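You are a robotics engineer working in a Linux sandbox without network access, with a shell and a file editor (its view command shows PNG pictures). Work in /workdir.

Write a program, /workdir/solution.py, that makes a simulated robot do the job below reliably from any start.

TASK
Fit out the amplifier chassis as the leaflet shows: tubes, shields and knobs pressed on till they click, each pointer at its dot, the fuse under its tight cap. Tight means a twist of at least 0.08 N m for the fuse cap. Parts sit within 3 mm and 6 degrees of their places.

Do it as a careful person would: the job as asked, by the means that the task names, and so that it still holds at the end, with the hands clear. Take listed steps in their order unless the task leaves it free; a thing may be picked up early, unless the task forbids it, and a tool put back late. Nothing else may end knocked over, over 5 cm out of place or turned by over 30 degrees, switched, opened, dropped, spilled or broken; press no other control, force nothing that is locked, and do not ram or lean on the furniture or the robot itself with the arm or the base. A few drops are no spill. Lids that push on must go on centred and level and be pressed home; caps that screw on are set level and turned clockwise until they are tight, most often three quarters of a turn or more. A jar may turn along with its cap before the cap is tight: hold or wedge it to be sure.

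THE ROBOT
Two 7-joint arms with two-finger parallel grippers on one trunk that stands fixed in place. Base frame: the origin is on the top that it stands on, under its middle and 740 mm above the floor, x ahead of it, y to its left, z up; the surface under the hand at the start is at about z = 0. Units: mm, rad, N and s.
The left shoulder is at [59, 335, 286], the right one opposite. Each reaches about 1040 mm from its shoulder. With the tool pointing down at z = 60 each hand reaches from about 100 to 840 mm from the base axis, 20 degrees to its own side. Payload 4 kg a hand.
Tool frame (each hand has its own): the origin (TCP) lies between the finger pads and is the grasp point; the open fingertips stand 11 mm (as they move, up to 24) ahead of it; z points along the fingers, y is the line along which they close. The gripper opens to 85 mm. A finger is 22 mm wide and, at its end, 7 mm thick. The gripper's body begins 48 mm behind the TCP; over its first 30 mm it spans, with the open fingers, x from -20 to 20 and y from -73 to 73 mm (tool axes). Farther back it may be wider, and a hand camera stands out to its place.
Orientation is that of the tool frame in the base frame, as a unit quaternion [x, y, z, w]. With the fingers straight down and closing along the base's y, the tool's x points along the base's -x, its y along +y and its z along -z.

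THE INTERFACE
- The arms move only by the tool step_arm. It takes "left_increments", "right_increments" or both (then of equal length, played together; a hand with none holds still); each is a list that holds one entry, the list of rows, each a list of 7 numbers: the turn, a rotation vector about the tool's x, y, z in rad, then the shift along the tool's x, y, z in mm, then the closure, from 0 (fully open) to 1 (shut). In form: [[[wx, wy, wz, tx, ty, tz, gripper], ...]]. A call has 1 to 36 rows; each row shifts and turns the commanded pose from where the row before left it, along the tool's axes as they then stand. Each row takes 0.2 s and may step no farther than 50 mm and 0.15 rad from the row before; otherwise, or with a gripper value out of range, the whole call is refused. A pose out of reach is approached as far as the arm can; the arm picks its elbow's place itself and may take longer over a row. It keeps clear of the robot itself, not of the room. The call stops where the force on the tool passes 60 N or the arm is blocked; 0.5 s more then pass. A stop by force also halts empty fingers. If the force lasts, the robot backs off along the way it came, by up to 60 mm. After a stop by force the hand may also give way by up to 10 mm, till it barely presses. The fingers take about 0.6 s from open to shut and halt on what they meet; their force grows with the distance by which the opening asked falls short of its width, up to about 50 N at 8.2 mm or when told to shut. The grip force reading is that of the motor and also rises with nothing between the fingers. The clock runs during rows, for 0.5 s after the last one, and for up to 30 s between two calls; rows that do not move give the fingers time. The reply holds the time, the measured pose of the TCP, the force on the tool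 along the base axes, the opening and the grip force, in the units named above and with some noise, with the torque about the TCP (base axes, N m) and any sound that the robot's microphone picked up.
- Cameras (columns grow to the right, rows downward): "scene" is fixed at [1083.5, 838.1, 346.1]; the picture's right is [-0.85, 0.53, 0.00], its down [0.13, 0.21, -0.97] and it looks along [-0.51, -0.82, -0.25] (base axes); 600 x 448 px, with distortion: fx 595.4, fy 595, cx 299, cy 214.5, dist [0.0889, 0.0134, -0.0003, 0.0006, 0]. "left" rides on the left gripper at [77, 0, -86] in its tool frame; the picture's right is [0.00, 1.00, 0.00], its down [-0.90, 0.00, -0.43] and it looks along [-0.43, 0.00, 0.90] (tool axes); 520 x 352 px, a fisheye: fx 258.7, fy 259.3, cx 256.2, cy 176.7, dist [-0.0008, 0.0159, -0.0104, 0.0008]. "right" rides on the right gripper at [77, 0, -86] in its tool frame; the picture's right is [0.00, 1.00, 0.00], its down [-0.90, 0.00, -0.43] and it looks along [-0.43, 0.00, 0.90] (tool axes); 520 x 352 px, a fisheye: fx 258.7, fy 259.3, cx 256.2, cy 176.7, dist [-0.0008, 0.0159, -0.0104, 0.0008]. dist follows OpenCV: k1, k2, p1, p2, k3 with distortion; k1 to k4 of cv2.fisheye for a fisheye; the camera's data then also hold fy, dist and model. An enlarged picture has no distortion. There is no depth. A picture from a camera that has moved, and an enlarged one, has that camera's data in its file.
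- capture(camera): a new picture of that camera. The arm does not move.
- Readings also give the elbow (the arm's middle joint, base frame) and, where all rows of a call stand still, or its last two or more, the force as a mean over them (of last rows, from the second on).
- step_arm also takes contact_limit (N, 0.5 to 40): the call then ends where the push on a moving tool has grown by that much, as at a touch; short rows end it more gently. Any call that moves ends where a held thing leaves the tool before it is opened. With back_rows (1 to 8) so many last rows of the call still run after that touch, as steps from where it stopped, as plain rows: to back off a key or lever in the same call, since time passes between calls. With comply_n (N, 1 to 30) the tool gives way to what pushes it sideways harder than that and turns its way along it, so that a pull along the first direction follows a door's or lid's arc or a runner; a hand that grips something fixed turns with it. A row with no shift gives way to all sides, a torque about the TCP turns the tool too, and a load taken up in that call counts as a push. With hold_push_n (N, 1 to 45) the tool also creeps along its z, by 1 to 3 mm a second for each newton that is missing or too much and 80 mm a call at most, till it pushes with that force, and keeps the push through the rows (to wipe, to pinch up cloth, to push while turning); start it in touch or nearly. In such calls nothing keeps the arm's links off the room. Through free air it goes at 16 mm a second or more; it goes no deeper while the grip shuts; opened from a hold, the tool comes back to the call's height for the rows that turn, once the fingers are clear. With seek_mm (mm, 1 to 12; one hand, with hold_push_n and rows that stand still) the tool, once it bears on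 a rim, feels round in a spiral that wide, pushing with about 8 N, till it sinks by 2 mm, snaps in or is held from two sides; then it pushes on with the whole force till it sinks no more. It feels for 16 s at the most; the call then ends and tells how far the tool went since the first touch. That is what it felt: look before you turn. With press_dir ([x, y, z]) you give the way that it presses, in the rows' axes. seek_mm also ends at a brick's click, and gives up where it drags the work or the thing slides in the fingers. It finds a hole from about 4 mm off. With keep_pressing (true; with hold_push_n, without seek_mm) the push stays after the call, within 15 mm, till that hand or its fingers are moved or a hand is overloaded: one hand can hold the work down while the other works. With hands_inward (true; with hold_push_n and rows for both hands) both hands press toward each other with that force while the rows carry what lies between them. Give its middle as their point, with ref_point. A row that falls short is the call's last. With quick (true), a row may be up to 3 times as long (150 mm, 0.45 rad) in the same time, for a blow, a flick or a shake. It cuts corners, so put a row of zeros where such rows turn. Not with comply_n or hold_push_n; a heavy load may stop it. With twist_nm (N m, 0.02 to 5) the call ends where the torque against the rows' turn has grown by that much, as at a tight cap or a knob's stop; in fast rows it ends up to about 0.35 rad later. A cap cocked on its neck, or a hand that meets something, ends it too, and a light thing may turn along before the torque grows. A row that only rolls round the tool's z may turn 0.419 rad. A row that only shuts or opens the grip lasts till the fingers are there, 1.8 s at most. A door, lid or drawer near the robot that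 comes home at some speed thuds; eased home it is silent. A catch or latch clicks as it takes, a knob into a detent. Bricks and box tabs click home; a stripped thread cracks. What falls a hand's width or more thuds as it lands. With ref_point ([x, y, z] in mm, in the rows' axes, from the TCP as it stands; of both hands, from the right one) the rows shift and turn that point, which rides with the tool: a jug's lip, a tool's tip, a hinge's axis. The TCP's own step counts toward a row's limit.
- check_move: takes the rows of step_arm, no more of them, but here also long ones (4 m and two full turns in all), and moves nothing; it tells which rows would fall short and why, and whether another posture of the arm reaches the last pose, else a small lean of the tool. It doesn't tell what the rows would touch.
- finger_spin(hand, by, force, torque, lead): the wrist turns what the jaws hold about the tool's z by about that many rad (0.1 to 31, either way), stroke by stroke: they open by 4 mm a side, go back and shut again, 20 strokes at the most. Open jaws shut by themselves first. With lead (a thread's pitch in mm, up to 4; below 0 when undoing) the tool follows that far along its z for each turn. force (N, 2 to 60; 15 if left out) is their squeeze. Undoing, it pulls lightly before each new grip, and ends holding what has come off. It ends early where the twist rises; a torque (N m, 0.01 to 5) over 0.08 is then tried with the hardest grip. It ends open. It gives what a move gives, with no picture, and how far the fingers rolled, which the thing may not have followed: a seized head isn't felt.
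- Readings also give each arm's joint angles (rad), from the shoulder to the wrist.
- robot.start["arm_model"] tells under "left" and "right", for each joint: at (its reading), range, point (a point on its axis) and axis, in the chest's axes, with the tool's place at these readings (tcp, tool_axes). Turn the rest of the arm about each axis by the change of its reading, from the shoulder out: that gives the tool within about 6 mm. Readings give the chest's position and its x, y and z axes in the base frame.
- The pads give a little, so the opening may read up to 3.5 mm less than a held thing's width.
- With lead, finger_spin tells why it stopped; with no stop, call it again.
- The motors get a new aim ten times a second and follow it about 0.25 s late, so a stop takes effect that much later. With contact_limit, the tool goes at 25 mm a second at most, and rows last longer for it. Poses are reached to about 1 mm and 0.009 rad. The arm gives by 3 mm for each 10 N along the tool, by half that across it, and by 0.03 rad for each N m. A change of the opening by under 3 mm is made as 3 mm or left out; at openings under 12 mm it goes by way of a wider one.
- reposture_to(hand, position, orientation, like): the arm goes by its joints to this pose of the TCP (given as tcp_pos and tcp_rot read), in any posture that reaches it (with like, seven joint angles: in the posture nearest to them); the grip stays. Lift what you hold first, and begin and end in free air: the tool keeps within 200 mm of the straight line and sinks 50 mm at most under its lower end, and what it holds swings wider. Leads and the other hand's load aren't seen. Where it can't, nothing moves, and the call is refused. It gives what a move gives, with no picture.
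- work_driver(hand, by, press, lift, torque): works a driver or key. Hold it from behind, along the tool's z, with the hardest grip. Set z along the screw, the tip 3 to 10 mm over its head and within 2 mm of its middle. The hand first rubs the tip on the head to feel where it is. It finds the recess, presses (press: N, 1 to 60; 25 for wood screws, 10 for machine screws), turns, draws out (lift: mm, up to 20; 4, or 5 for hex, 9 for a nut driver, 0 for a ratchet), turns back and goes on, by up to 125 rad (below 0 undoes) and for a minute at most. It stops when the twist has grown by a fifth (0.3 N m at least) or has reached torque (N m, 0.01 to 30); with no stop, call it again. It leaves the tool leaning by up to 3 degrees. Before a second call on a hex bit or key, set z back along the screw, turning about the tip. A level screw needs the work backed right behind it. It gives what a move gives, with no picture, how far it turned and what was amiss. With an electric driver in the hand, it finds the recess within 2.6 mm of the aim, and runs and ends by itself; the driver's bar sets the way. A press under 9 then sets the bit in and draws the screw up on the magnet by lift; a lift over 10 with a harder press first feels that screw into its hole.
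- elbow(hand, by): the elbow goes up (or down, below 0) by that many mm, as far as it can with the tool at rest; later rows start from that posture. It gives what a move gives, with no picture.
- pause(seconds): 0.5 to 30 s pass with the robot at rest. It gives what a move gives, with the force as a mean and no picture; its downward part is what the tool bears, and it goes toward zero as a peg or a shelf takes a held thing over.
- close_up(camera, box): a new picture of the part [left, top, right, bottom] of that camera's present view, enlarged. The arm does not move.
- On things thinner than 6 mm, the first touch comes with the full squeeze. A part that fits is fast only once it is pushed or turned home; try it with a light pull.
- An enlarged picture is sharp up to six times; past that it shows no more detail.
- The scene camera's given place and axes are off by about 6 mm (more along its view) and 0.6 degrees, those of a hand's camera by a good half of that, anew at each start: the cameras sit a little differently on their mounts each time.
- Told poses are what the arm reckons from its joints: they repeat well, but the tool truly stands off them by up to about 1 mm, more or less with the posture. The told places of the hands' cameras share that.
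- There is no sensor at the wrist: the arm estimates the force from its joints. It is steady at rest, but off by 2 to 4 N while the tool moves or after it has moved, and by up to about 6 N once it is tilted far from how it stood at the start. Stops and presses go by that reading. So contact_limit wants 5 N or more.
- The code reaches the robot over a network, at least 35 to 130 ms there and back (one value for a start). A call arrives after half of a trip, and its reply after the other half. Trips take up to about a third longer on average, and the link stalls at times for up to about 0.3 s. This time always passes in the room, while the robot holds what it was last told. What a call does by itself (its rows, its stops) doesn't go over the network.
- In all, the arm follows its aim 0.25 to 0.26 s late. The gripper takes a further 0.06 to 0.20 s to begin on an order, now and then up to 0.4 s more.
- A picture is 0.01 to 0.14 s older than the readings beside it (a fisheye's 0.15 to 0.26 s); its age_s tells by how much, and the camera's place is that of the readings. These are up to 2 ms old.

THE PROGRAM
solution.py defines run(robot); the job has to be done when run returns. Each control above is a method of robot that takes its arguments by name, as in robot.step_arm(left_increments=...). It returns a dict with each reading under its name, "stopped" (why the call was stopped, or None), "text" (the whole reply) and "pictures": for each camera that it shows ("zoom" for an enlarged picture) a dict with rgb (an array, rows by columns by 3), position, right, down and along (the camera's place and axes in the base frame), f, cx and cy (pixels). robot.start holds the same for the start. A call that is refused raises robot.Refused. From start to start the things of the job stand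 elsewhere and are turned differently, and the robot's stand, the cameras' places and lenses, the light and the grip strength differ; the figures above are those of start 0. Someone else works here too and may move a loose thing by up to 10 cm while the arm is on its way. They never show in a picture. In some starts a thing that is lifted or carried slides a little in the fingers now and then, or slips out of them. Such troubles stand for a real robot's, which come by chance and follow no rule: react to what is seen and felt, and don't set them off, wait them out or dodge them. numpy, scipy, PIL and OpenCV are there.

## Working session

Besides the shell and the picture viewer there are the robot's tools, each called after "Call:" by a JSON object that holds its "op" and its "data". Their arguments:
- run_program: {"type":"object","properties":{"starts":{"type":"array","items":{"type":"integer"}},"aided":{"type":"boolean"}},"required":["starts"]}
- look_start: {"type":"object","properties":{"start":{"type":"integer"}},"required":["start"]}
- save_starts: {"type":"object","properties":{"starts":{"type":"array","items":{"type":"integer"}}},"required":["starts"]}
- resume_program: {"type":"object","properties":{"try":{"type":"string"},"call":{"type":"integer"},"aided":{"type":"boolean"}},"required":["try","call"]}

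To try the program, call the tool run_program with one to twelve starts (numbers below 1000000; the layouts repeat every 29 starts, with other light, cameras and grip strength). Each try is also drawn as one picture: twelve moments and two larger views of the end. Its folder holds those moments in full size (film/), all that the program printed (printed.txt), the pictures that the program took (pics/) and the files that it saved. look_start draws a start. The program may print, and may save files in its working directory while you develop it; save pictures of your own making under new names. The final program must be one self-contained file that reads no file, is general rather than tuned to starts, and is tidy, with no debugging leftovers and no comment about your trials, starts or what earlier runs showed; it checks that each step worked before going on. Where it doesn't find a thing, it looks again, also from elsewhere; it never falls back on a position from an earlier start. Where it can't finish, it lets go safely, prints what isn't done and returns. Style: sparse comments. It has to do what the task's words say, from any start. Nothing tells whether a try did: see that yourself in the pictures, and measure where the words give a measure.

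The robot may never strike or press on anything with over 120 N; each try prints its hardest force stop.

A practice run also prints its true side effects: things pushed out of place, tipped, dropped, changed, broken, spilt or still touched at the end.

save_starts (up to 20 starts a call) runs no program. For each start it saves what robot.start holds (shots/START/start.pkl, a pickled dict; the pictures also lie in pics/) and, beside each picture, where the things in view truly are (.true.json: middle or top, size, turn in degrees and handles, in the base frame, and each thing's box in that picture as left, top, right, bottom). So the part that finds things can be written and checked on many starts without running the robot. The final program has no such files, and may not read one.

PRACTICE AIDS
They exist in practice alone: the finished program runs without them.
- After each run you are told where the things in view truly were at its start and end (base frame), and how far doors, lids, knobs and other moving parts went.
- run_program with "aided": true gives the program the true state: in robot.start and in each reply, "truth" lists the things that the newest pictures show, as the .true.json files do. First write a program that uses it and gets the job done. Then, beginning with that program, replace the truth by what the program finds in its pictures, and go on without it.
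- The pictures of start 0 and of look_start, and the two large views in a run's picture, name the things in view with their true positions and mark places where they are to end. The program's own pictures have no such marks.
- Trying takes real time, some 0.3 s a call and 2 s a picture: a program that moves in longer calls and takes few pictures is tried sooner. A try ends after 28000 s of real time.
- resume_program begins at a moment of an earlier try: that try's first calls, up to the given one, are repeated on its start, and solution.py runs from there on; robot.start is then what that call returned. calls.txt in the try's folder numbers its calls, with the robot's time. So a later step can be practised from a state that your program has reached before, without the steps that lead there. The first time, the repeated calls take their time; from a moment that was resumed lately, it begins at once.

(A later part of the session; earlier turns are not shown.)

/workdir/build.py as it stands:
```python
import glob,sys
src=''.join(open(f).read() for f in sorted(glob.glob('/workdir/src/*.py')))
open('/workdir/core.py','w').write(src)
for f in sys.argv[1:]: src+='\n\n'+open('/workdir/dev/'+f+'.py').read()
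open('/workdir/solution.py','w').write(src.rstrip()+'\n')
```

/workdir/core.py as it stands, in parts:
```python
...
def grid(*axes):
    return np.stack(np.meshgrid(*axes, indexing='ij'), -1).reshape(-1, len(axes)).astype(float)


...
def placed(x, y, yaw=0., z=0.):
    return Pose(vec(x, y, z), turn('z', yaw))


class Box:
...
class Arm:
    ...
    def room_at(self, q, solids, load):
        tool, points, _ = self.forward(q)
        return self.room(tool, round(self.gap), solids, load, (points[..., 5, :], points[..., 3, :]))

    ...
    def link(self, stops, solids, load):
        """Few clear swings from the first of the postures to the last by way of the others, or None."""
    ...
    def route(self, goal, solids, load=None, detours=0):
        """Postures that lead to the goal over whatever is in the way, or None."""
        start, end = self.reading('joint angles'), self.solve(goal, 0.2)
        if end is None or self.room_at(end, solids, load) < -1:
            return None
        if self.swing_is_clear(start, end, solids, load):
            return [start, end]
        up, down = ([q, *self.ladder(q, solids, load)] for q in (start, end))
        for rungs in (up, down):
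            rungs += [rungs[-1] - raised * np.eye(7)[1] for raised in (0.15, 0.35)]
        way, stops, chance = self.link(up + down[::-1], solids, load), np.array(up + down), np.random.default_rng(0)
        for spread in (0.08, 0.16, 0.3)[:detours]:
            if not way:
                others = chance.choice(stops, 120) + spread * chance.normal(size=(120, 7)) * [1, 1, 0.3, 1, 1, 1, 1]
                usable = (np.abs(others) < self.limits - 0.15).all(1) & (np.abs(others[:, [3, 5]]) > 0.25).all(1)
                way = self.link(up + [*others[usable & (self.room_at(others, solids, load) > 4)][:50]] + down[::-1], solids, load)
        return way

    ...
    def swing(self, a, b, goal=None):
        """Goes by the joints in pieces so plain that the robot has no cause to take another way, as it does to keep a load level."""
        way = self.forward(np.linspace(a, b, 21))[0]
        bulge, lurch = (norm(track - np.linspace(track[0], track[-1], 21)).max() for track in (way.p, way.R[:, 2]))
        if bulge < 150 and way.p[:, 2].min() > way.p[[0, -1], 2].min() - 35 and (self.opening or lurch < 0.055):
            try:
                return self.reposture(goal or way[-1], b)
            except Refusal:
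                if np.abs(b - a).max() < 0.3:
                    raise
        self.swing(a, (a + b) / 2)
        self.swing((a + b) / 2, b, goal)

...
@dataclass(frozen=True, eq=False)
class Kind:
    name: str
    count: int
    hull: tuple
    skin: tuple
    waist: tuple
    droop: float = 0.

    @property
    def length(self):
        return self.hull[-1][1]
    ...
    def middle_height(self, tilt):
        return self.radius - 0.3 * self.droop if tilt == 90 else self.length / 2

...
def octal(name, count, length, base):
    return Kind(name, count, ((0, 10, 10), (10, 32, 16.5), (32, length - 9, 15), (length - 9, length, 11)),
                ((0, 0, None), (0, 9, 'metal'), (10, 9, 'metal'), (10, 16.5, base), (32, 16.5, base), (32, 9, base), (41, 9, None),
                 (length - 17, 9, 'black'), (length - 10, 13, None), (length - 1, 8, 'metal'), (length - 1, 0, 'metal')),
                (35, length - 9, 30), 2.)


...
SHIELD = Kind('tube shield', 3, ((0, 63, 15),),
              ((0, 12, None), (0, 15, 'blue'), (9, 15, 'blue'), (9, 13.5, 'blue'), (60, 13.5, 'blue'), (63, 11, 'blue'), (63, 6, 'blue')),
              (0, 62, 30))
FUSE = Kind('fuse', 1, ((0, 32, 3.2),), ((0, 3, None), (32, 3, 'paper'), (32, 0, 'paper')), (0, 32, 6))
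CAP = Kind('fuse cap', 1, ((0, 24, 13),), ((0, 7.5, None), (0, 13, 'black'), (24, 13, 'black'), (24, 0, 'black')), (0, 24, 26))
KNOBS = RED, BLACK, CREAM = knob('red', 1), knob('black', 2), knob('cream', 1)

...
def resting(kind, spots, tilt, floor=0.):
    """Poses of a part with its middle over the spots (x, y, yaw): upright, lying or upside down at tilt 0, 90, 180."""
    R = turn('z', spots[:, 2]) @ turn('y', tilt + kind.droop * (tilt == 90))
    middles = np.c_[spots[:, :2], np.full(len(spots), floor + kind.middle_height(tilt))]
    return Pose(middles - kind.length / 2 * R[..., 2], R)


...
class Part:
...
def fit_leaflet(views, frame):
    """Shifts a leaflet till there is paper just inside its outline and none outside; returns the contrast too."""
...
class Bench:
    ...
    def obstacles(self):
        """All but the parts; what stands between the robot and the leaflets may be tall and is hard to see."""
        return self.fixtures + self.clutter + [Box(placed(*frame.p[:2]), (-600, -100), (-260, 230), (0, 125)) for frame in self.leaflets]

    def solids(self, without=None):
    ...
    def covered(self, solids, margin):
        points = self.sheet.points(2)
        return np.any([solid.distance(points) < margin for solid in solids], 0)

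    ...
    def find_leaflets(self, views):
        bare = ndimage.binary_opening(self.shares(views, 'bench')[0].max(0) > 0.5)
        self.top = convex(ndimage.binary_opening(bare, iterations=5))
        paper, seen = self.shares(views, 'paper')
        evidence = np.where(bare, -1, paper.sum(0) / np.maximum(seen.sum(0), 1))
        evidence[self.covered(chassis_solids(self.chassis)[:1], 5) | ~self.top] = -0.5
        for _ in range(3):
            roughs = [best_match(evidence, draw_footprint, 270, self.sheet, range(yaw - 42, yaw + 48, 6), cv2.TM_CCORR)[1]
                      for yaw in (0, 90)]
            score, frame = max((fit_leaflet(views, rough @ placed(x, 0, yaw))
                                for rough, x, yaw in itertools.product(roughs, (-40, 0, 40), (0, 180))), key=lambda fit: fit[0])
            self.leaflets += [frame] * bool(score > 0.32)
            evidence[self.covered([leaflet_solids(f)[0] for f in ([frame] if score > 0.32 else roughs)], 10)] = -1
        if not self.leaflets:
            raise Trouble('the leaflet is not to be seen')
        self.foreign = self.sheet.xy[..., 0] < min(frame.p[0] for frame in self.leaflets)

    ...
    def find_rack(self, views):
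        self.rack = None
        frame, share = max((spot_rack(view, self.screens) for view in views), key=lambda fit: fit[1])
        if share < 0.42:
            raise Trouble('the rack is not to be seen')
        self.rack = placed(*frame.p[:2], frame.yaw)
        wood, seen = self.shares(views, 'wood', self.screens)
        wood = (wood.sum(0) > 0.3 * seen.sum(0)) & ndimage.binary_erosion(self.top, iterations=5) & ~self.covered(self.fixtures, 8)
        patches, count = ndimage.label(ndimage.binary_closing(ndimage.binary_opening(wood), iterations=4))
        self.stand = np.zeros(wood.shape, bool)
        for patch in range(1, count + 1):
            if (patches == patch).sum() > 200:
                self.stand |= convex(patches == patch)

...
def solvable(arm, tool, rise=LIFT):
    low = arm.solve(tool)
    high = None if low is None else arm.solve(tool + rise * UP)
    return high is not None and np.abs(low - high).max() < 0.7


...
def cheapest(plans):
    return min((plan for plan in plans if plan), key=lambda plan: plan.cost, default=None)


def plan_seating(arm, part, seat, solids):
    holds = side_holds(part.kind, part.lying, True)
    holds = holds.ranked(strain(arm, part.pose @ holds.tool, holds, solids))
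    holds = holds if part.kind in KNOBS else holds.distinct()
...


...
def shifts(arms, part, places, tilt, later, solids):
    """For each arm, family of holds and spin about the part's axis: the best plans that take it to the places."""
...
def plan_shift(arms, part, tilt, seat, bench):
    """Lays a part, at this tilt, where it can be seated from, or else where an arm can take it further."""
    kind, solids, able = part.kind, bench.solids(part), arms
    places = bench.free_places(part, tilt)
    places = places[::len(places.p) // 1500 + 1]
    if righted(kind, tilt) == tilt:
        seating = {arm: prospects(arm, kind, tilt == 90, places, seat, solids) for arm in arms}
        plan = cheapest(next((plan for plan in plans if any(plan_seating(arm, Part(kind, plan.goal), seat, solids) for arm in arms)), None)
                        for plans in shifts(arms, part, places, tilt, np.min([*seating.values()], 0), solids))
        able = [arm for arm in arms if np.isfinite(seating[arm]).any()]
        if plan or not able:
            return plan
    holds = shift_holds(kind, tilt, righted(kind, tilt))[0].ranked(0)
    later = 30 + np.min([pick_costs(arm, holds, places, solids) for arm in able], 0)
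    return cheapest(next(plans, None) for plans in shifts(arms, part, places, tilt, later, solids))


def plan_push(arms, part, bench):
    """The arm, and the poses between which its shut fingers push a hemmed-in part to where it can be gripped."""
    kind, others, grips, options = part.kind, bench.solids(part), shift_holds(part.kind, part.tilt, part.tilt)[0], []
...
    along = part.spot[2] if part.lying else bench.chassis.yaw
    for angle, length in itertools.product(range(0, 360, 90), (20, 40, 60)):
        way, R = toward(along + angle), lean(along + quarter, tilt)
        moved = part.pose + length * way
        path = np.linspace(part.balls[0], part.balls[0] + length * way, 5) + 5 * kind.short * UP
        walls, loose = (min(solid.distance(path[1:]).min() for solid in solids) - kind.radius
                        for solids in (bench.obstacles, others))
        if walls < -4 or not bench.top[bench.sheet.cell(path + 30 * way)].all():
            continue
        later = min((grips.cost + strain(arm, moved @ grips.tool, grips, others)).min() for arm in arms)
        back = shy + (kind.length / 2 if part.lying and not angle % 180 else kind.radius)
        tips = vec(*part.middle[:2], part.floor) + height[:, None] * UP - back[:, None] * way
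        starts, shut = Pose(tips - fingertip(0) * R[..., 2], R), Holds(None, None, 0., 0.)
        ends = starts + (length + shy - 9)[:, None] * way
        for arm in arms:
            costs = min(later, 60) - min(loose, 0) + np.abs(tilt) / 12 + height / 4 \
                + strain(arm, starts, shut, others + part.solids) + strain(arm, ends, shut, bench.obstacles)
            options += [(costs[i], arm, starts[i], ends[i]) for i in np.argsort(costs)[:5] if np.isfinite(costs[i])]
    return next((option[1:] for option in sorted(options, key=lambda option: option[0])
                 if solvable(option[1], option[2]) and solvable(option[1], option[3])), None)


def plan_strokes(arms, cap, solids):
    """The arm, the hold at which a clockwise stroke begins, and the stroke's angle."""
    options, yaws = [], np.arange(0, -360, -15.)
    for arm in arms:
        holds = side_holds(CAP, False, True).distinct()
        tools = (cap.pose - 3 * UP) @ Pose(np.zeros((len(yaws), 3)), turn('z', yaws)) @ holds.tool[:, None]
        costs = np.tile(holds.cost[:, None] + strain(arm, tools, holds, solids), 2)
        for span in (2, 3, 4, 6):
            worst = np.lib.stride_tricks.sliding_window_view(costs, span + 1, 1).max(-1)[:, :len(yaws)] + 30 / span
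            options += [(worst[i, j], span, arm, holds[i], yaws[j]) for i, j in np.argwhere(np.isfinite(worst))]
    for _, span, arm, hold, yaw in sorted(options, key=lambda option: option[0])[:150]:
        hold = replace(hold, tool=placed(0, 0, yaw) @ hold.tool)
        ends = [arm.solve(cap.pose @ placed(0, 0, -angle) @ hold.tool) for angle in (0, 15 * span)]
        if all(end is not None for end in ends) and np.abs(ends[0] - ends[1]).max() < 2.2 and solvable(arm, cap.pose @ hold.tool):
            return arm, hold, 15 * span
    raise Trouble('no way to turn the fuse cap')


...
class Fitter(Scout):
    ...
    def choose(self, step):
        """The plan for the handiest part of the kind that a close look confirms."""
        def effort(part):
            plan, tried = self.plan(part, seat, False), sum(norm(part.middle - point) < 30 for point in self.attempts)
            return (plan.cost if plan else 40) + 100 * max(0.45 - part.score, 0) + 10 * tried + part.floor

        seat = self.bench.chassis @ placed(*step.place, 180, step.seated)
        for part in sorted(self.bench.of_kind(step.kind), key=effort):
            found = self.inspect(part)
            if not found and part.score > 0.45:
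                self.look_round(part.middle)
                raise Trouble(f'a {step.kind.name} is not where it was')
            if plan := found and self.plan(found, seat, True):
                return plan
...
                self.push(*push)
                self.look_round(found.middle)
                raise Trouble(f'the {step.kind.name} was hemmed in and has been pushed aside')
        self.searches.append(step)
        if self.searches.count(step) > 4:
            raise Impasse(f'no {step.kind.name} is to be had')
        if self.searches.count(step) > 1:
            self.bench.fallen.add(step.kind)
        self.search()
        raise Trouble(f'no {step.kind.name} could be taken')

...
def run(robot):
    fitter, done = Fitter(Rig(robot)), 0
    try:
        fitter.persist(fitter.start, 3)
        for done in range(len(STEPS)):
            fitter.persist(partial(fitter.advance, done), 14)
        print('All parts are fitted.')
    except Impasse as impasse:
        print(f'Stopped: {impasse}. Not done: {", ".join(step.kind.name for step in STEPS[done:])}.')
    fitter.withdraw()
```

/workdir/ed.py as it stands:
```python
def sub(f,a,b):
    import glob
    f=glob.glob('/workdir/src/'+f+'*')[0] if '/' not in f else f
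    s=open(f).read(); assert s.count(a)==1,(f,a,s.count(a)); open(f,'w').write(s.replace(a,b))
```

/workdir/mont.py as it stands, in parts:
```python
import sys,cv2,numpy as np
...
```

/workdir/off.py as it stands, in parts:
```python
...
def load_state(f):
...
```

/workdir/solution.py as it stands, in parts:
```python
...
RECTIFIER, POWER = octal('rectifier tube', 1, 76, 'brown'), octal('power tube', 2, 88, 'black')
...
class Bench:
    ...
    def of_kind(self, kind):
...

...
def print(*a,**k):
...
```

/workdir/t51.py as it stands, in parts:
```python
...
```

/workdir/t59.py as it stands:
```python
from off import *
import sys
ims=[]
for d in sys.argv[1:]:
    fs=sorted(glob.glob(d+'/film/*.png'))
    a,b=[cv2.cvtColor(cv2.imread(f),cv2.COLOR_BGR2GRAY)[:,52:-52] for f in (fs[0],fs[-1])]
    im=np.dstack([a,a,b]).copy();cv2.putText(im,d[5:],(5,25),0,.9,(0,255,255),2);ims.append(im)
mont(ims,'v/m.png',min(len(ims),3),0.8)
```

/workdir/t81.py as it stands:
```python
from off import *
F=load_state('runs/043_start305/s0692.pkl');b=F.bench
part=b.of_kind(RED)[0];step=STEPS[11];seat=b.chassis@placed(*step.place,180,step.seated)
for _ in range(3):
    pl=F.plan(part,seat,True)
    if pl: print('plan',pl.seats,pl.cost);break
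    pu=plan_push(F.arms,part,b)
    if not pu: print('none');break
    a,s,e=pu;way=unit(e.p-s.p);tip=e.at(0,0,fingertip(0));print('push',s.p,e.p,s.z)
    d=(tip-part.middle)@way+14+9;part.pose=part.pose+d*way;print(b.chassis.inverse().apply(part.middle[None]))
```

```bash
cd /workdir && python3 build.py && python3 -m pyflakes solution.py 2>&1 | head; python3 - <<'E'
import ast,re,collections
s=open('solution.py').read();t=ast.parse(s)
names=collections.Counter(re.findall(r'[A-Za-z_]\w*',s))
for n in ast.walk(t):
    if isinstance(n,(ast.FunctionDef,ast.ClassDef)) and names[n.name]<2 and not n.name.startswith('__'): print('unused',n.name)
    if isinstance(n,ast.Name) and isinstance(n.ctx,ast.Store) and names[n.id]<2: print('once',n.id,n.lineno)
    if isinstance(n,ast.Attribute) and isinstance(n.ctx,ast.Store) and names[n.attr]<2: print('once attr',n.attr,n.lineno)
for i,l in enumerate(s.split('\n'),1):
    if len(l)>126: print(i,len(l))
print(len(s.split('\n')))
E
cat src/40_chassis.py; grep -n "#" solution.py
```

```text
python3.13: No module named pyflakes
411 130
428 133
826 131
842 138
845 127
1202 137
1228 128
1246 131
1311 127
1343 127
1433 129
1527 129
1558 139
1571 148
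1607 130
1825 134
2057
# ---------------------------------------------------------------- the chassis
# Its frame: origin on the bench under the middle of the row of small sockets, x toward the knobs.

DECK = 54.
OCTALS = [(-58, -60), (-58, 0), (-58, 60)]
NOVALS = [(0, -30), (0, 30), (0, 90)]
SHAFTS = [(56, -90), (56, -30), (56, 30), (56, 90)]
DOTS = [(32.5, y) for _, y in SHAFTS]
HOLDER = (10, -125)
BRIGHTER, DARKER, REDDER = (1, 1, 1), (-1, -1, -1), (1, -0.5, -0.5)

CHASSIS_EDGES = edge_model(
    [(DOTS, 3.5, DECK, DARKER), (SHAFTS[:1], 17.5, DECK, np.negative(REDDER)), (SHAFTS[1:3], 17.5, DECK, (0, 1, 1)),
     (SHAFTS[3:], 17.5, DECK, DARKER), (OCTALS, 10, 65.6, BRIGHTER), (NOVALS, 6.65, 63.4, (1, 0.4, 0.1))],
    [(vec(57 + 30.93 * side, 0, DECK), (side, 0, 0), 168, BRIGHTER) for side in (-1, 1)]
    + [(vec(57, 173.8 * side, DECK), (0, side, 0), 26, BRIGHTER) for side in (-1, 1)])


def chassis_solids(frame):
    solids = [Box(frame, (-96, 95), (-180, 180), (0, DECK))]
    for side in (-1, 1):
        solids += [Box(frame, (-70, -42), (95 * side, 168 * side), (0, 115)),
                   Box(frame, (-86, -24), (104 * side, 155 * side), (0, 111))]
    for places, radius, top in ((OCTALS, 18, 66), (NOVALS, 11.5, 63.5), (SHAFTS, 3.2, 70.5), ([HOLDER], 11, 75)):
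        solids += [Rod(frame @ placed(*place), radius, (DECK - 1, top)) for place in places]
    return solids


def draw_chassis(x, y):
    rgb = np.full(x.shape + (3,), (120, 120, 90))
    rgb[(np.abs(x) < 95) & (np.abs(y) < 180)] = (165, 140, 105)
    rgb[(np.abs(x - 57) < 31) & (np.abs(y) < 174)] = (85, 90, 80)
    rgb[(np.abs(x + 56) < 28) & (np.abs(np.abs(y) - 132) < 34)] = (60, 48, 38)
    dark = (50, 38, 28)
    for places, radius, colour in ((OCTALS, 18, (220, 195, 150)), (OCTALS, 10, dark), (NOVALS, 11.5, (150, 85, 42)),
                                   (NOVALS, 6.5, dark), (SHAFTS[:1], 17.5, (190, 60, 40)), (SHAFTS[1:3], 17.5, (75, 60, 48)),
                                   (SHAFTS[3:], 17.5, (220, 180, 115)), ([HOLDER], 11, dark)):
        for a, b in places:
            rgb[np.hypot(x - a, y - b) < radius] = colour
    return cv2.GaussianBlur(opponents(rgb) * [1, 2, 2], (0, 0), 0.8), (np.abs(x) < 102) & (np.abs(y) < 186)


def spot_chassis(view):
    sheet = Sheet((400, 900), (view.eye.p[1] - 520, view.eye.p[1] + 520), 5)
    score, rough = best_match(opponents(view.pick(view.image, sheet.points(DECK + 4))) * [1, 2, 2], draw_chassis, 215, sheet,
                              range(0, 360, 8))
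    sheet = Sheet(rough.p[0] + vec(-230, 230), rough.p[1] + vec(-230, 230), 2.5)
    return best_match(opponents(view.pick(view.image, sheet.points(DECK + 4))) * [1, 2, 2], draw_chassis, 215, sheet,
                      rough.yaw + np.arange(-6, 6.1, 1.5))


def calibrate(arm, views, frame, solids):
    """Finds how the hand's camera sits on its mount from views of the chassis; returns the chassis frame."""
    matches = []
    for view in views:
        seen, share = fit_edges(view, frame, CHASSIS_EDGES, solids, (9, 6, 4, 2.5, 1.2))
        if share > 0.45:
            matches.append((view, *match_edges(view, seen, CHASSIS_EDGES, 1, solids)[:3]))
    if len(matches) < 3:
        raise Trouble('too few clear views of the chassis')

    def misses(v):
        chassis, shifts = frame @ placed(*v[6:9]), v[9:].reshape(-1, 3)
        terms = [0.3 * v[:3] / 4, 0.3 * v[3:6] / 0.4, 0.3 * shifts.ravel() / 0.4]
        for (view, local, pixels, across), shift in zip(matches, shifts):
            eye = view.told @ nudge(v[:6]) + shift
            miss = ((project(view.lens, eye, chassis.apply(local)) - pixels) * across).sum(1)
            terms.append(0.3 * np.arcsinh(miss / 0.3) / 3)
        return np.concatenate(terms)

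    fit = least_squares(misses, np.r_[arm.mount_error, np.zeros(3 + 3 * len(matches))])
    arm.mount_error = fit.x[:6]
    return frame @ placed(*fit.x[6:9])


31:# ---------------------------------------------------------------- geometry
155:# ---------------------------------------------------------------- arms
481:# ---------------------------------------------------------------- pictures
700:# ---------------------------------------------------------------- the chassis
701:# Its frame: origin on the bench under the middle of the row of small sockets, x toward the knobs.
775:# ---------------------------------------------------------------- the loose parts
776:# A part's frame: origin under its foot, z along its axis, x along the pointer.
1081:# ---------------------------------------------------------------- the bench and what stands on it
1367:# ---------------------------------------------------------------- planning grasps
1619:# ---------------------------------------------------------------- looking round
1773:# ---------------------------------------------------------------- the job
```

```bash
cd /workdir && cat > e12.py <<'E'
from ed import sub
sub('80','''    except Impasse as impasse:
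        print(f'Stopped: {impasse}.''','''    except Exception as cause:
        print(f'Stopped: {cause}.''')
sub('20','''                way = self.link(up + [*others[usable & (self.room_at(others, solids, load) > 4)][:50]] + down[::-1], solids, load)
''','''                others = others[usable & (self.room_at(others, solids, load) > 4)][:50]
                way = self.link([*up, *others, *down[::-1]], solids, load)
''')
sub('20','''"""Goes by the joints in pieces so plain that the robot has no cause to take another way, as it does to keep a load level."""''','''"""Goes by the joints, in pieces so plain that the robot takes no other way to keep a load level."""''')
sub('45','''                ((0, 0, None), (0, 9, 'metal'), (10, 9, 'metal'), (10, 16.5, base), (32, 16.5, base), (32, 9, base), (41, 9, None),
                 (length - 17, 9, 'black'), (length - 10, 13, None), (length - 1, 8, 'metal'), (length - 1, 0, 'metal')),
                (35, length - 9, 30), 2.)''','''                ((0, 0, None), (0, 9, 'metal'), (10, 9, 'metal'), (10, 16.5, base), (32, 16.5, base), (32, 9, base),
                 (41, 9, None), (length - 17, 9, 'black'), (length - 10, 13, None), (length - 1, 8, 'metal'),
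                 (length - 1, 0, 'metal')), (35, length - 9, 30), 2.)''')
sub('45','''(60, 13.5, 'blue'), (63, 11, 'blue'), (63, 6, 'blue')),
              (0, 62, 30))''','''(60, 13.5, 'blue'),
               (63, 11, 'blue'), (63, 6, 'blue')), (0, 62, 30))''')
sub('45','''CAP = Kind('fuse cap', 1, ((0, 24, 13),), ((0, 7.5, None), (0, 13, 'black'), (24, 13, 'black'), (24, 0, 'black')), (0, 24, 26))''','''CAP = Kind('fuse cap', 1, ((0, 24, 13),),
           ((0, 7.5, None), (0, 13, 'black'), (24, 13, 'black'), (24, 0, 'black')), (0, 24, 26))''')
sub('45','''class Kind:
''','''class Kind:
    """Hull: (from z, to z, radius). Skin: (z, radius, colour up to there). Waist: (from z, to z, width) for the pads."""
''')
sub('50','''        return self.fixtures + self.clutter + [Box(placed(*frame.p[:2]), (-600, -100), (-260, 230), (0, 125)) for frame in self.leaflets]
''','''        behind = [Box(placed(*frame.p[:2]), (-600, -100), (-260, 230), (0, 125)) for frame in self.leaflets]
        return self.fixtures + self.clutter + behind
''')
sub('50','''            score, frame = max((fit_leaflet(views, rough @ placed(x, 0, yaw))
                                for rough, x, yaw in itertools.product(roughs, (-40, 0, 40), (0, 180))), key=lambda fit: fit[0])
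''','''            score, frame = max((fit_leaflet(views, rough @ placed(x, 0, yaw))
                                for rough in roughs for x in (-40, 0, 40) for yaw in (0, 180)), key=lambda fit: fit[0])
''')
sub('50','''        wood = (wood.sum(0) > 0.3 * seen.sum(0)) & ndimage.binary_erosion(self.top, iterations=5) & ~self.covered(self.fixtures, 8)
''','''        wood = (wood.sum(0) > 0.3 * seen.sum(0)) & ndimage.binary_erosion(self.top, iterations=5)
        wood &= ~self.covered(self.fixtures, 8)
''')
sub('60','''        plan = cheapest(next((plan for plan in plans if any(plan_seating(arm, Part(kind, plan.goal), seat, solids) for arm in arms)), None)
                        for plans in shifts(arms, part, places, tilt, np.min([*seating.values()], 0), solids))
''','''        later = np.min([*seating.values()], 0)
        plan = cheapest(next(filter(leads_on, plans), None) for plans in shifts(arms, part, places, tilt, later, solids))
''')
sub('60','''or else where an arm can take it further."""
''','''or else where an arm can take it further."""
    def leads_on(plan):
        return any(plan_seating(arm, Part(kind, plan.goal), seat, solids) for arm in arms)

''')
sub('60','''    quarter, tilt, height, shy = grid(range(0, 360, 90), range(-15, 46, 15), np.arange(8, 2 * kind.middle_height(part.tilt) - 4, 4), (12, 18, 26)).T
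''','''    heights = np.arange(8, 2 * kind.middle_height(part.tilt) - 4, 4)
    quarter, tilt, height, shy = grid(range(0, 360, 90), range(-15, 46, 15), heights, (12, 18, 26)).T
''')
sub('60','''        if all(end is not None for end in ends) and np.abs(ends[0] - ends[1]).max() < 2.2 and solvable(arm, cap.pose @ hold.tool):
''','''        if all(end is not None for end in ends) and np.abs(ends[0] - ends[1]).max() < 2.2 \\
                and solvable(arm, cap.pose @ hold.tool):
''')
sub('80','''            if push := found and (found.lying or found.kind.short) and found.score > 0.45 and plan_push(self.arms, found, self.bench):
''','''            pushable = found and (found.lying or found.kind.short) and found.score > 0.45
            if push := pushable and plan_push(self.arms, found, self.bench):
''')
E
python3 e12.py && python3 build.py && export OMP_NUM_THREADS=1 OPENBLAS_NUM_THREADS=1 && python3 t81.py && python3 t70.py 5 3 10 | cut -c1-150 && python3 t51.py runs/031_start23 runs/031_start25 runs/038_start294 | cut -c1-400; python3 - <<'E'
from off import *
# a fuse (too thin to push) must not break plan_push
F=load_state('runs/043_start305/s0429.pkl');b=F.bench
p=Part(FUSE,resting(FUSE,np.array([[700,300,0.]]),90)[0],.6);print(plan_push(F.arms,p,b))
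E
```

```text
push [623.29 509.85  89.39] [625.36 578.82  89.39] [-0.26  0.01 -0.97]
[[ 27.61 126.29  63.5 ]]
plan True 15.873848473361308
3 black knob 90 [685. 741.] chassis [ 81. 232.] ['l65>90', 'l29>0', 'l12', 'ok'] 7
3 black knob 180 [748. 622.] chassis [158. 121.] ['l70>90', 'l28>0', 'l12', 'ok'] 3
3 black knob 90 [727. 627.] chassis [136. 123.] ['l71>90', 'l28>0', 'l12', 'ok'] 6
3 black knob 180 [728. 661.] chassis [133. 157.] ['l57>180', 'l61>90', 'l29>0', 'l12', 'ok'] 7
10 cream knob 90 [557. 268.] chassis [-69. 242.] ['l38>0', 'l12', 'ok'] 3
10 cream knob 180 [617. 276.] chassis [ -9. 252.] ['l60>90', 'l27>0', 'l12', 'ok'] 5
10 cream knob 90 [553. 255.] chassis [-72. 228.] ['l57>90', 'l27>0', 'l12', 'ok'] 11
10 cream knob 180 [535. 292.] chassis [-92. 265.] ['l60>90', 'l27>0', 'l12', 'ok'] 5
031_start23 rectif[608, 86] lh33[601, -108] | power [686, 12] NONE
031_start25 rectif[480, -202] rh21[493, -176] | power [542, -372] rh24[568, -396]
038_start294 power [608, -171] rh35[384, 268] | preamp[698, -137] rh48[411, 260] | tube s[748, 295] lS15
None
```

```bash
cd /workdir && export OMP_NUM_THREADS=1 OPENBLAS_NUM_THREADS=1; python3 - <<'E'
from off import *
for f in sorted(glob.glob('runs/031_start23/s0*.pkl'))[:5]:
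    F=load_state(f);b=F.bench
    if len(b.fitted)==2:
        p=[p for p in b.of_kind(POWER) if p.score>.4][0];r=plan_push(F.arms,p,b);print(p.middle,r and (r[0].side,r[1].p,r[2].p));break
E
python3 build.py; grep -c "_pk\|log.txt" solution.py; rm -rf /tmp/src_044; cp -r src /tmp/src_044
```

```text
[686.    12.35  16.5 ] ('left', array([749.64,   9.02,  43.99]), array([672.75,  13.05,  43.99]))
0
```

Call:
{"op": "run_program", "data": {"starts": [1000,1001,1002]}}

```text
start 1000: the program ran to its end; ended at 1870 s after 1019 calls; force stops 0; side effects: none; picture: runs/044_start1000/film.png
truly, at the start (base frame, mm): amplifier chassis middle [700.0, 70.0, 58.0], turned 90.0 degrees; rectifier tube middle [658.0, -286.0, 16.0], turned 172.0 degrees; power tube middle [702.0, -380.0, 16.0], turned -104.0 degrees; power tube middle [555.0, -96.0, 16.0], turned -37.0 degrees; preamp tube middle [782.0, -370.0, 11.0], turned 176.0 degrees; preamp tube middle [785.0, -273.0, 41.0], turned 88.0 degrees; preamp tube middle [787.0, -215.0, 41.0], turned 88.0 degrees; tube shield middle [628.0, 281.0, 15.0], turned -4.0 degrees; tube shield middle [596.0, 365.0, 15.0], turned -110.0 degrees; tube shield middle [600.0, 464.0, 15.0], turned 41.0 degrees; fuse cap middle [749.0, 402.0, 12.0], turned -112.0 degrees; red pointer knob middle [682.0, 389.0, 9.0], turned 151.0 degrees; black pointer knob middle [832.0, 294.0, 9.0], turned -59.0 degrees; black pointer knob middle [774.0, 458.0, 9.0], turned -88.0 degrees; cream pointer knob middle [765.0, 331.0, 9.0], turned -21.0 degrees; amplifier leaflet middle [446.0, 192.0, 133.0], turned 90.0 degrees
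truly, at the end (base frame, mm): amplifier chassis middle [700.0, 70.0, 58.0], turned 90.0 degrees; cartridge fuse middle [713.0, -55.0, 71.0], turned -39.0 degrees; rectifier tube middle [644.0, 10.0, 95.0], turned -141.0 degrees; power tube middle [644.0, 130.0, 101.0], turned 67.0 degrees; power tube middle [644.0, 70.0, 101.0], turned 80.0 degrees; preamp tube middle [702.0, 160.0, 86.0], turned 162.0 degrees; preamp tube middle [702.0, 40.0, 86.0], turned 70.0 degrees; preamp tube middle [702.0, 100.0, 86.0], turned 60.0 degrees; tube shield middle [702.0, 40.0, 89.0], turned -94.0 degrees; tube shield middle [702.0, 160.0, 89.0], turned 131.0 degrees; tube shield middle [702.0, 100.0, 89.0], turned 94.0 degrees; fuse cap middle [712.0, -55.0, 81.0], turned -157.0 degrees; red pointer knob middle [758.0, -20.0, 67.0], turned 90.0 degrees; black pointer knob middle [758.0, 100.0, 67.0], turned 90.0 degrees; black pointer knob middle [758.0, 40.0, 67.0], turned 90.0 degrees; cream pointer knob middle [758.0, 160.0, 67.0], turned 90.0 degrees
Trying again: the power tube was hemmed in and has been pushed aside.
All parts are fitted.

start 1001: the program ran to its end; ended at 1388 s after 768 calls; force stops 0; side effects: none; picture: runs/044_start1001/film.png
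truly, at the start (base frame, mm): amplifier chassis middle [587.0, 476.0, 58.0], turned 88.0 degrees; cartridge fuse middle [695.0, 208.0, 22.0], turned 94.0 degrees; rectifier tube middle [512.0, 132.0, 16.0], turned -89.0 degrees; power tube middle [595.0, 113.0, 54.0], turned 94.0 degrees; power tube middle [433.0, 252.0, 16.0], turned -29.0 degrees; preamp tube middle [586.0, 20.0, 11.0], turned 75.0 degrees; preamp tube middle [656.0, 176.0, 41.0], turned 94.0 degrees; preamp tube middle [651.0, 234.0, 41.0], turned 94.0 degrees; tube shield middle [642.0, 746.0, 32.0], turned 87.0 degrees; tube shield middle [526.0, 789.0, 32.0], turned 97.0 degrees; tube shield middle [395.0, 831.0, 15.0], turned -16.0 degrees; fuse cap middle [711.0, 794.0, 12.0], turned -65.0 degrees; red pointer knob middle [517.0, 721.0, 9.0], turned 136.0 degrees; black pointer knob middle [713.0, 714.0, 9.0], turned 45.0 degrees; black pointer knob middle [607.0, 809.0, 9.0], turned 100.0 degrees; cream pointer knob middle [573.0, 721.0, 9.0], turned -32.0 degrees
truly, at the end (base frame, mm): amplifier chassis middle [587.0, 476.0, 58.0], turned 88.0 degrees; rectifier tube middle [529.0, 418.0, 95.0], turned 107.0 degrees; power tube middle [531.0, 478.0, 101.0], turned 138.0 degrees; power tube middle [533.0, 538.0, 101.0], turned 78.0 degrees; preamp tube middle [588.0, 446.0, 86.0], turned -52.0 degrees; preamp tube middle [590.0, 506.0, 86.0], turned 119.0 degrees; preamp tube middle [592.0, 566.0, 86.0], turned 87.0 degrees; tube shield middle [590.0, 506.0, 89.0], turned 44.0 degrees; tube shield middle [588.0, 446.0, 89.0], turned 62.0 degrees; tube shield middle [592.0, 566.0, 89.0], turned -60.0 degrees; fuse cap middle [595.0, 351.0, 81.0], turned -116.0 degrees; red pointer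 knob middle [642.0, 384.0, 67.0], turned 87.0 degrees; black pointer knob middle [646.0, 504.0, 67.0], turned 88.0 degrees; black pointer knob middle [644.0, 444.0, 67.0], turned 88.0 degrees; cream pointer knob middle [648.0, 564.0, 67.0], turned 88.0 degrees; amplifier leaflet middle [362.0, 549.0, 133.0], turned 88.0 degrees
All parts are fitted.

start 1002: the program ran to its end; ended at 1422 s after 834 calls; force stops 0; side effects: none; picture: runs/044_start1002/film.png
truly, at the start (base frame, mm): amplifier chassis middle [713.0, 28.0, 58.0], turned 94.0 degrees; rectifier tube middle [640.0, -297.0, 48.0], turned 81.0 degrees; power tube middle [631.0, -354.0, 54.0], turned 81.0 degrees; power tube middle [565.0, -124.0, 16.0], turned -29.0 degrees; preamp tube middle [695.0, -365.0, 41.0], turned 81.0 degrees; preamp tube middle [704.0, -308.0, 41.0], turned 81.0 degrees; preamp tube middle [714.0, -250.0, 41.0], turned 81.0 degrees; tube shield middle [545.0, 187.0, 15.0], turned 177.0 degrees; tube shield middle [548.0, 281.0, 15.0], turned -89.0 degrees; tube shield middle [518.0, 379.0, 15.0], turned 5.0 degrees; fuse cap middle [698.0, 285.0, 12.0], turned 159.0 degrees; red pointer knob middle [653.0, 346.0, 9.0], turned -162.0 degrees; black pointer knob middle [755.0, 276.0, 9.0], turned 16.0 degrees; black pointer knob middle [737.0, 373.0, 9.0], turned 136.0 degrees; cream pointer knob middle [600.0, 273.0, 9.0], turned -177.0 degrees; amplifier leaflet middle [396.0, 70.0, 133.0], turned 90.0 degrees
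truly, at the end (base frame, mm): amplifier chassis middle [713.0, 28.0, 58.0], turned 94.0 degrees; rectifier tube middle [661.0, -35.0, 95.0], turned 94.0 degrees; power tube middle [657.0, 24.0, 101.0], turned 94.0 degrees; power tube middle [653.0, 84.0, 101.0], turned 93.0 degrees; preamp tube middle [709.0, 118.0, 86.0], turned 63.0 degrees; preamp tube middle [713.0, 58.0, 86.0], turned 124.0 degrees; preamp tube middle [717.0, -2.0, 86.0], turned 104.0 degrees; tube shield middle [709.0, 118.0, 89.0], turned 138.0 degrees; tube shield middle [717.0, -2.0, 89.0], turned 72.0 degrees; tube shield middle [713.0, 58.0, 89.0], turned 84.0 degrees; fuse cap middle [733.0, -96.0, 81.0], turned -175.0 degrees; red pointer knob middle [777.0, -58.0, 67.0], turned 94.0 degrees; black pointer knob middle [769.0, 62.0, 67.0], turned 95.0 degrees; black pointer knob middle [773.0, 2.0, 67.0], turned 95.0 degrees; cream pointer knob middle [765.0, 122.0, 67.0], turned 92.0 degrees; pickup leaflet middle [424.0, -480.0, 133.0], turned -90.0 degrees
All parts are fitted.
```

```bash
cd /workdir; export OMP_NUM_THREADS=1 OPENBLAS_NUM_THREADS=1; python3 t59.py runs/044_*; python3 - <<'E'
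import cv2,glob,numpy as np
a=cv2.imread('/workdir/v/m.png');a=cv2.resize(a,None,fx=1.3,fy=1.3);cv2.imwrite('/workdir/v/m.png',a)
E
ls runs/044_start1000 runs/044_start1000/film; head -c 600 runs/044_start1000/calls.txt; grep -ci "thud\|left the tool" runs/044_*/calls.txt
```

```text
runs/044_start1000:
calls.txt
film
film.png
pics
printed.txt
solution.py

runs/044_start1000/film:
00_0s.png
01_55s.png
02_106s.png
03_180s.png
04_287s.png
05_449s.png
06_685s.png
07_898s.png
08_1110s.png
09_1297s.png
10_1598s.png
11_1870s.png
1 1.0 s step_arm
2 1.7 s step_arm
3 9.7 s reposture_to
4 10.4 s step_arm
5 18.9 s reposture_to
6 19.6 s step_arm
7 19.7 s capture
8 23.3 s reposture_to
9 24.8 s step_arm
10 24.8 s close_up
11 27.2 s reposture_to
12 28.0 s step_arm
13 28.1 s capture
14 30.9 s reposture_to
15 32.4 s step_arm
16 32.4 s capture
17 32.5 s close_up
18 35.1 s reposture_to
19 35.9 s step_arm
20 35.9 s capture
21 36.0 s close_up
22 37.8 s reposture_to
23 38.6 s step_arm
24 38.6 s capture
25 38.7 s close_up
26 40.9 s reposture_to
27 41.6 s step_arm
28 41.6 s capture
29 44.7 s reposture_to
30 45.5 s step_arm
31 48.8 s reruns/044_start1000/calls.txt:0
runs/044_start1001/calls.txt:0
runs/044_start1002/calls.txt:0
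```

View /workdir/v/m.png

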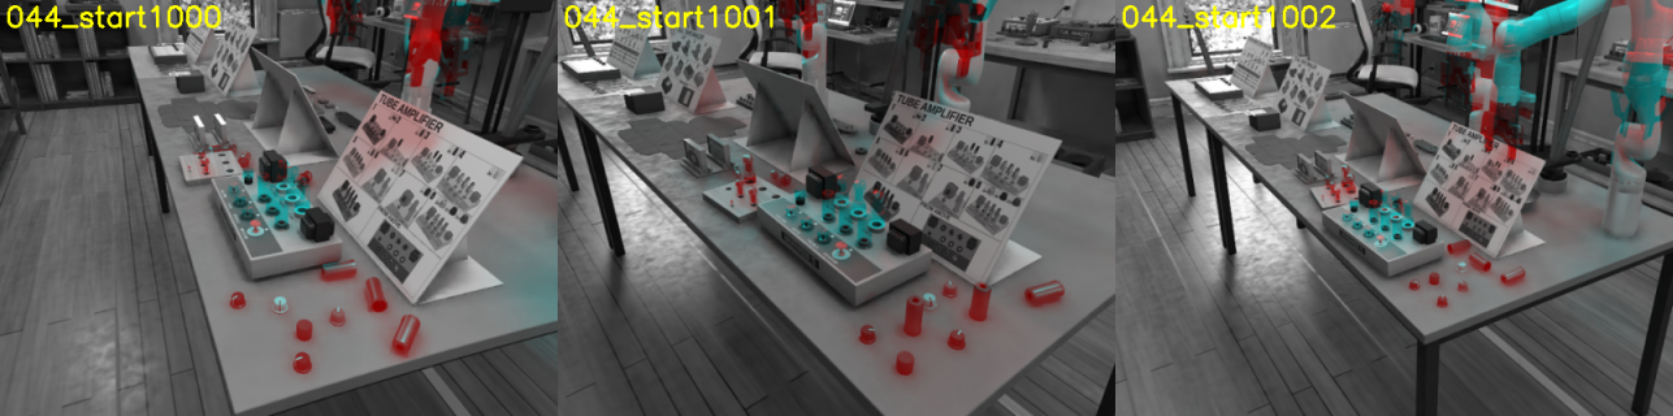

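View /workdir/runs/044_start1002/film.png

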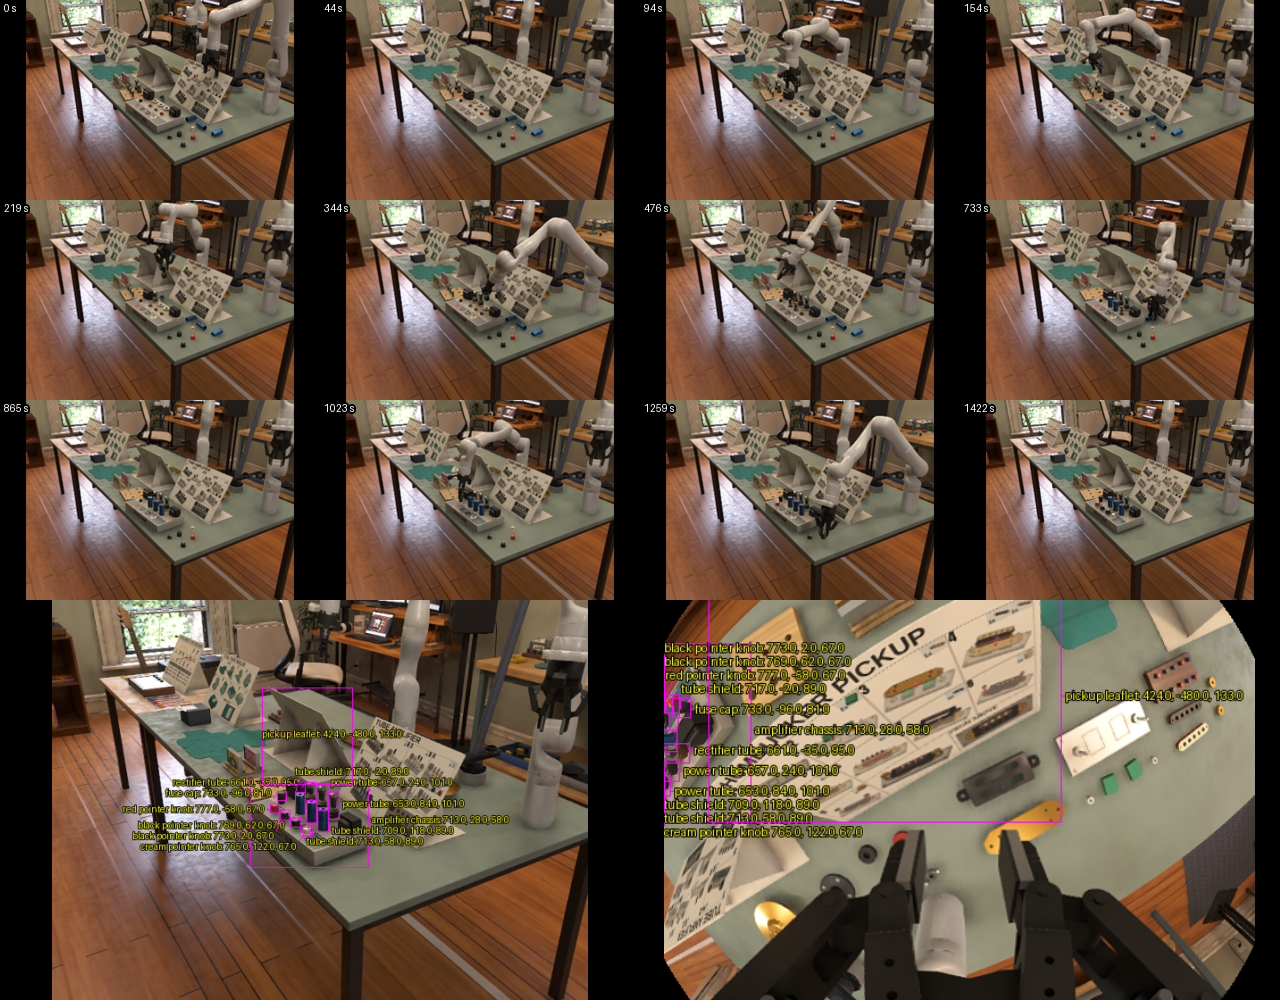

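```bash
cd /workdir && diff -r src /tmp/src_044 && echo same_src && md5sum solution.py && wc -l solution.py && ls runs | tail -8 && df -h /workdir | tail -1
```

```text
same_src
b5fa8c186552eb6deaf1d443fc950513  solution.py
2067 solution.py
040_start294
041_start294
042_start294
043_start294
043_start305
044_start1000
044_start1001
044_start1002
/dev/vda        252G  9.2G   72G  12% /
```

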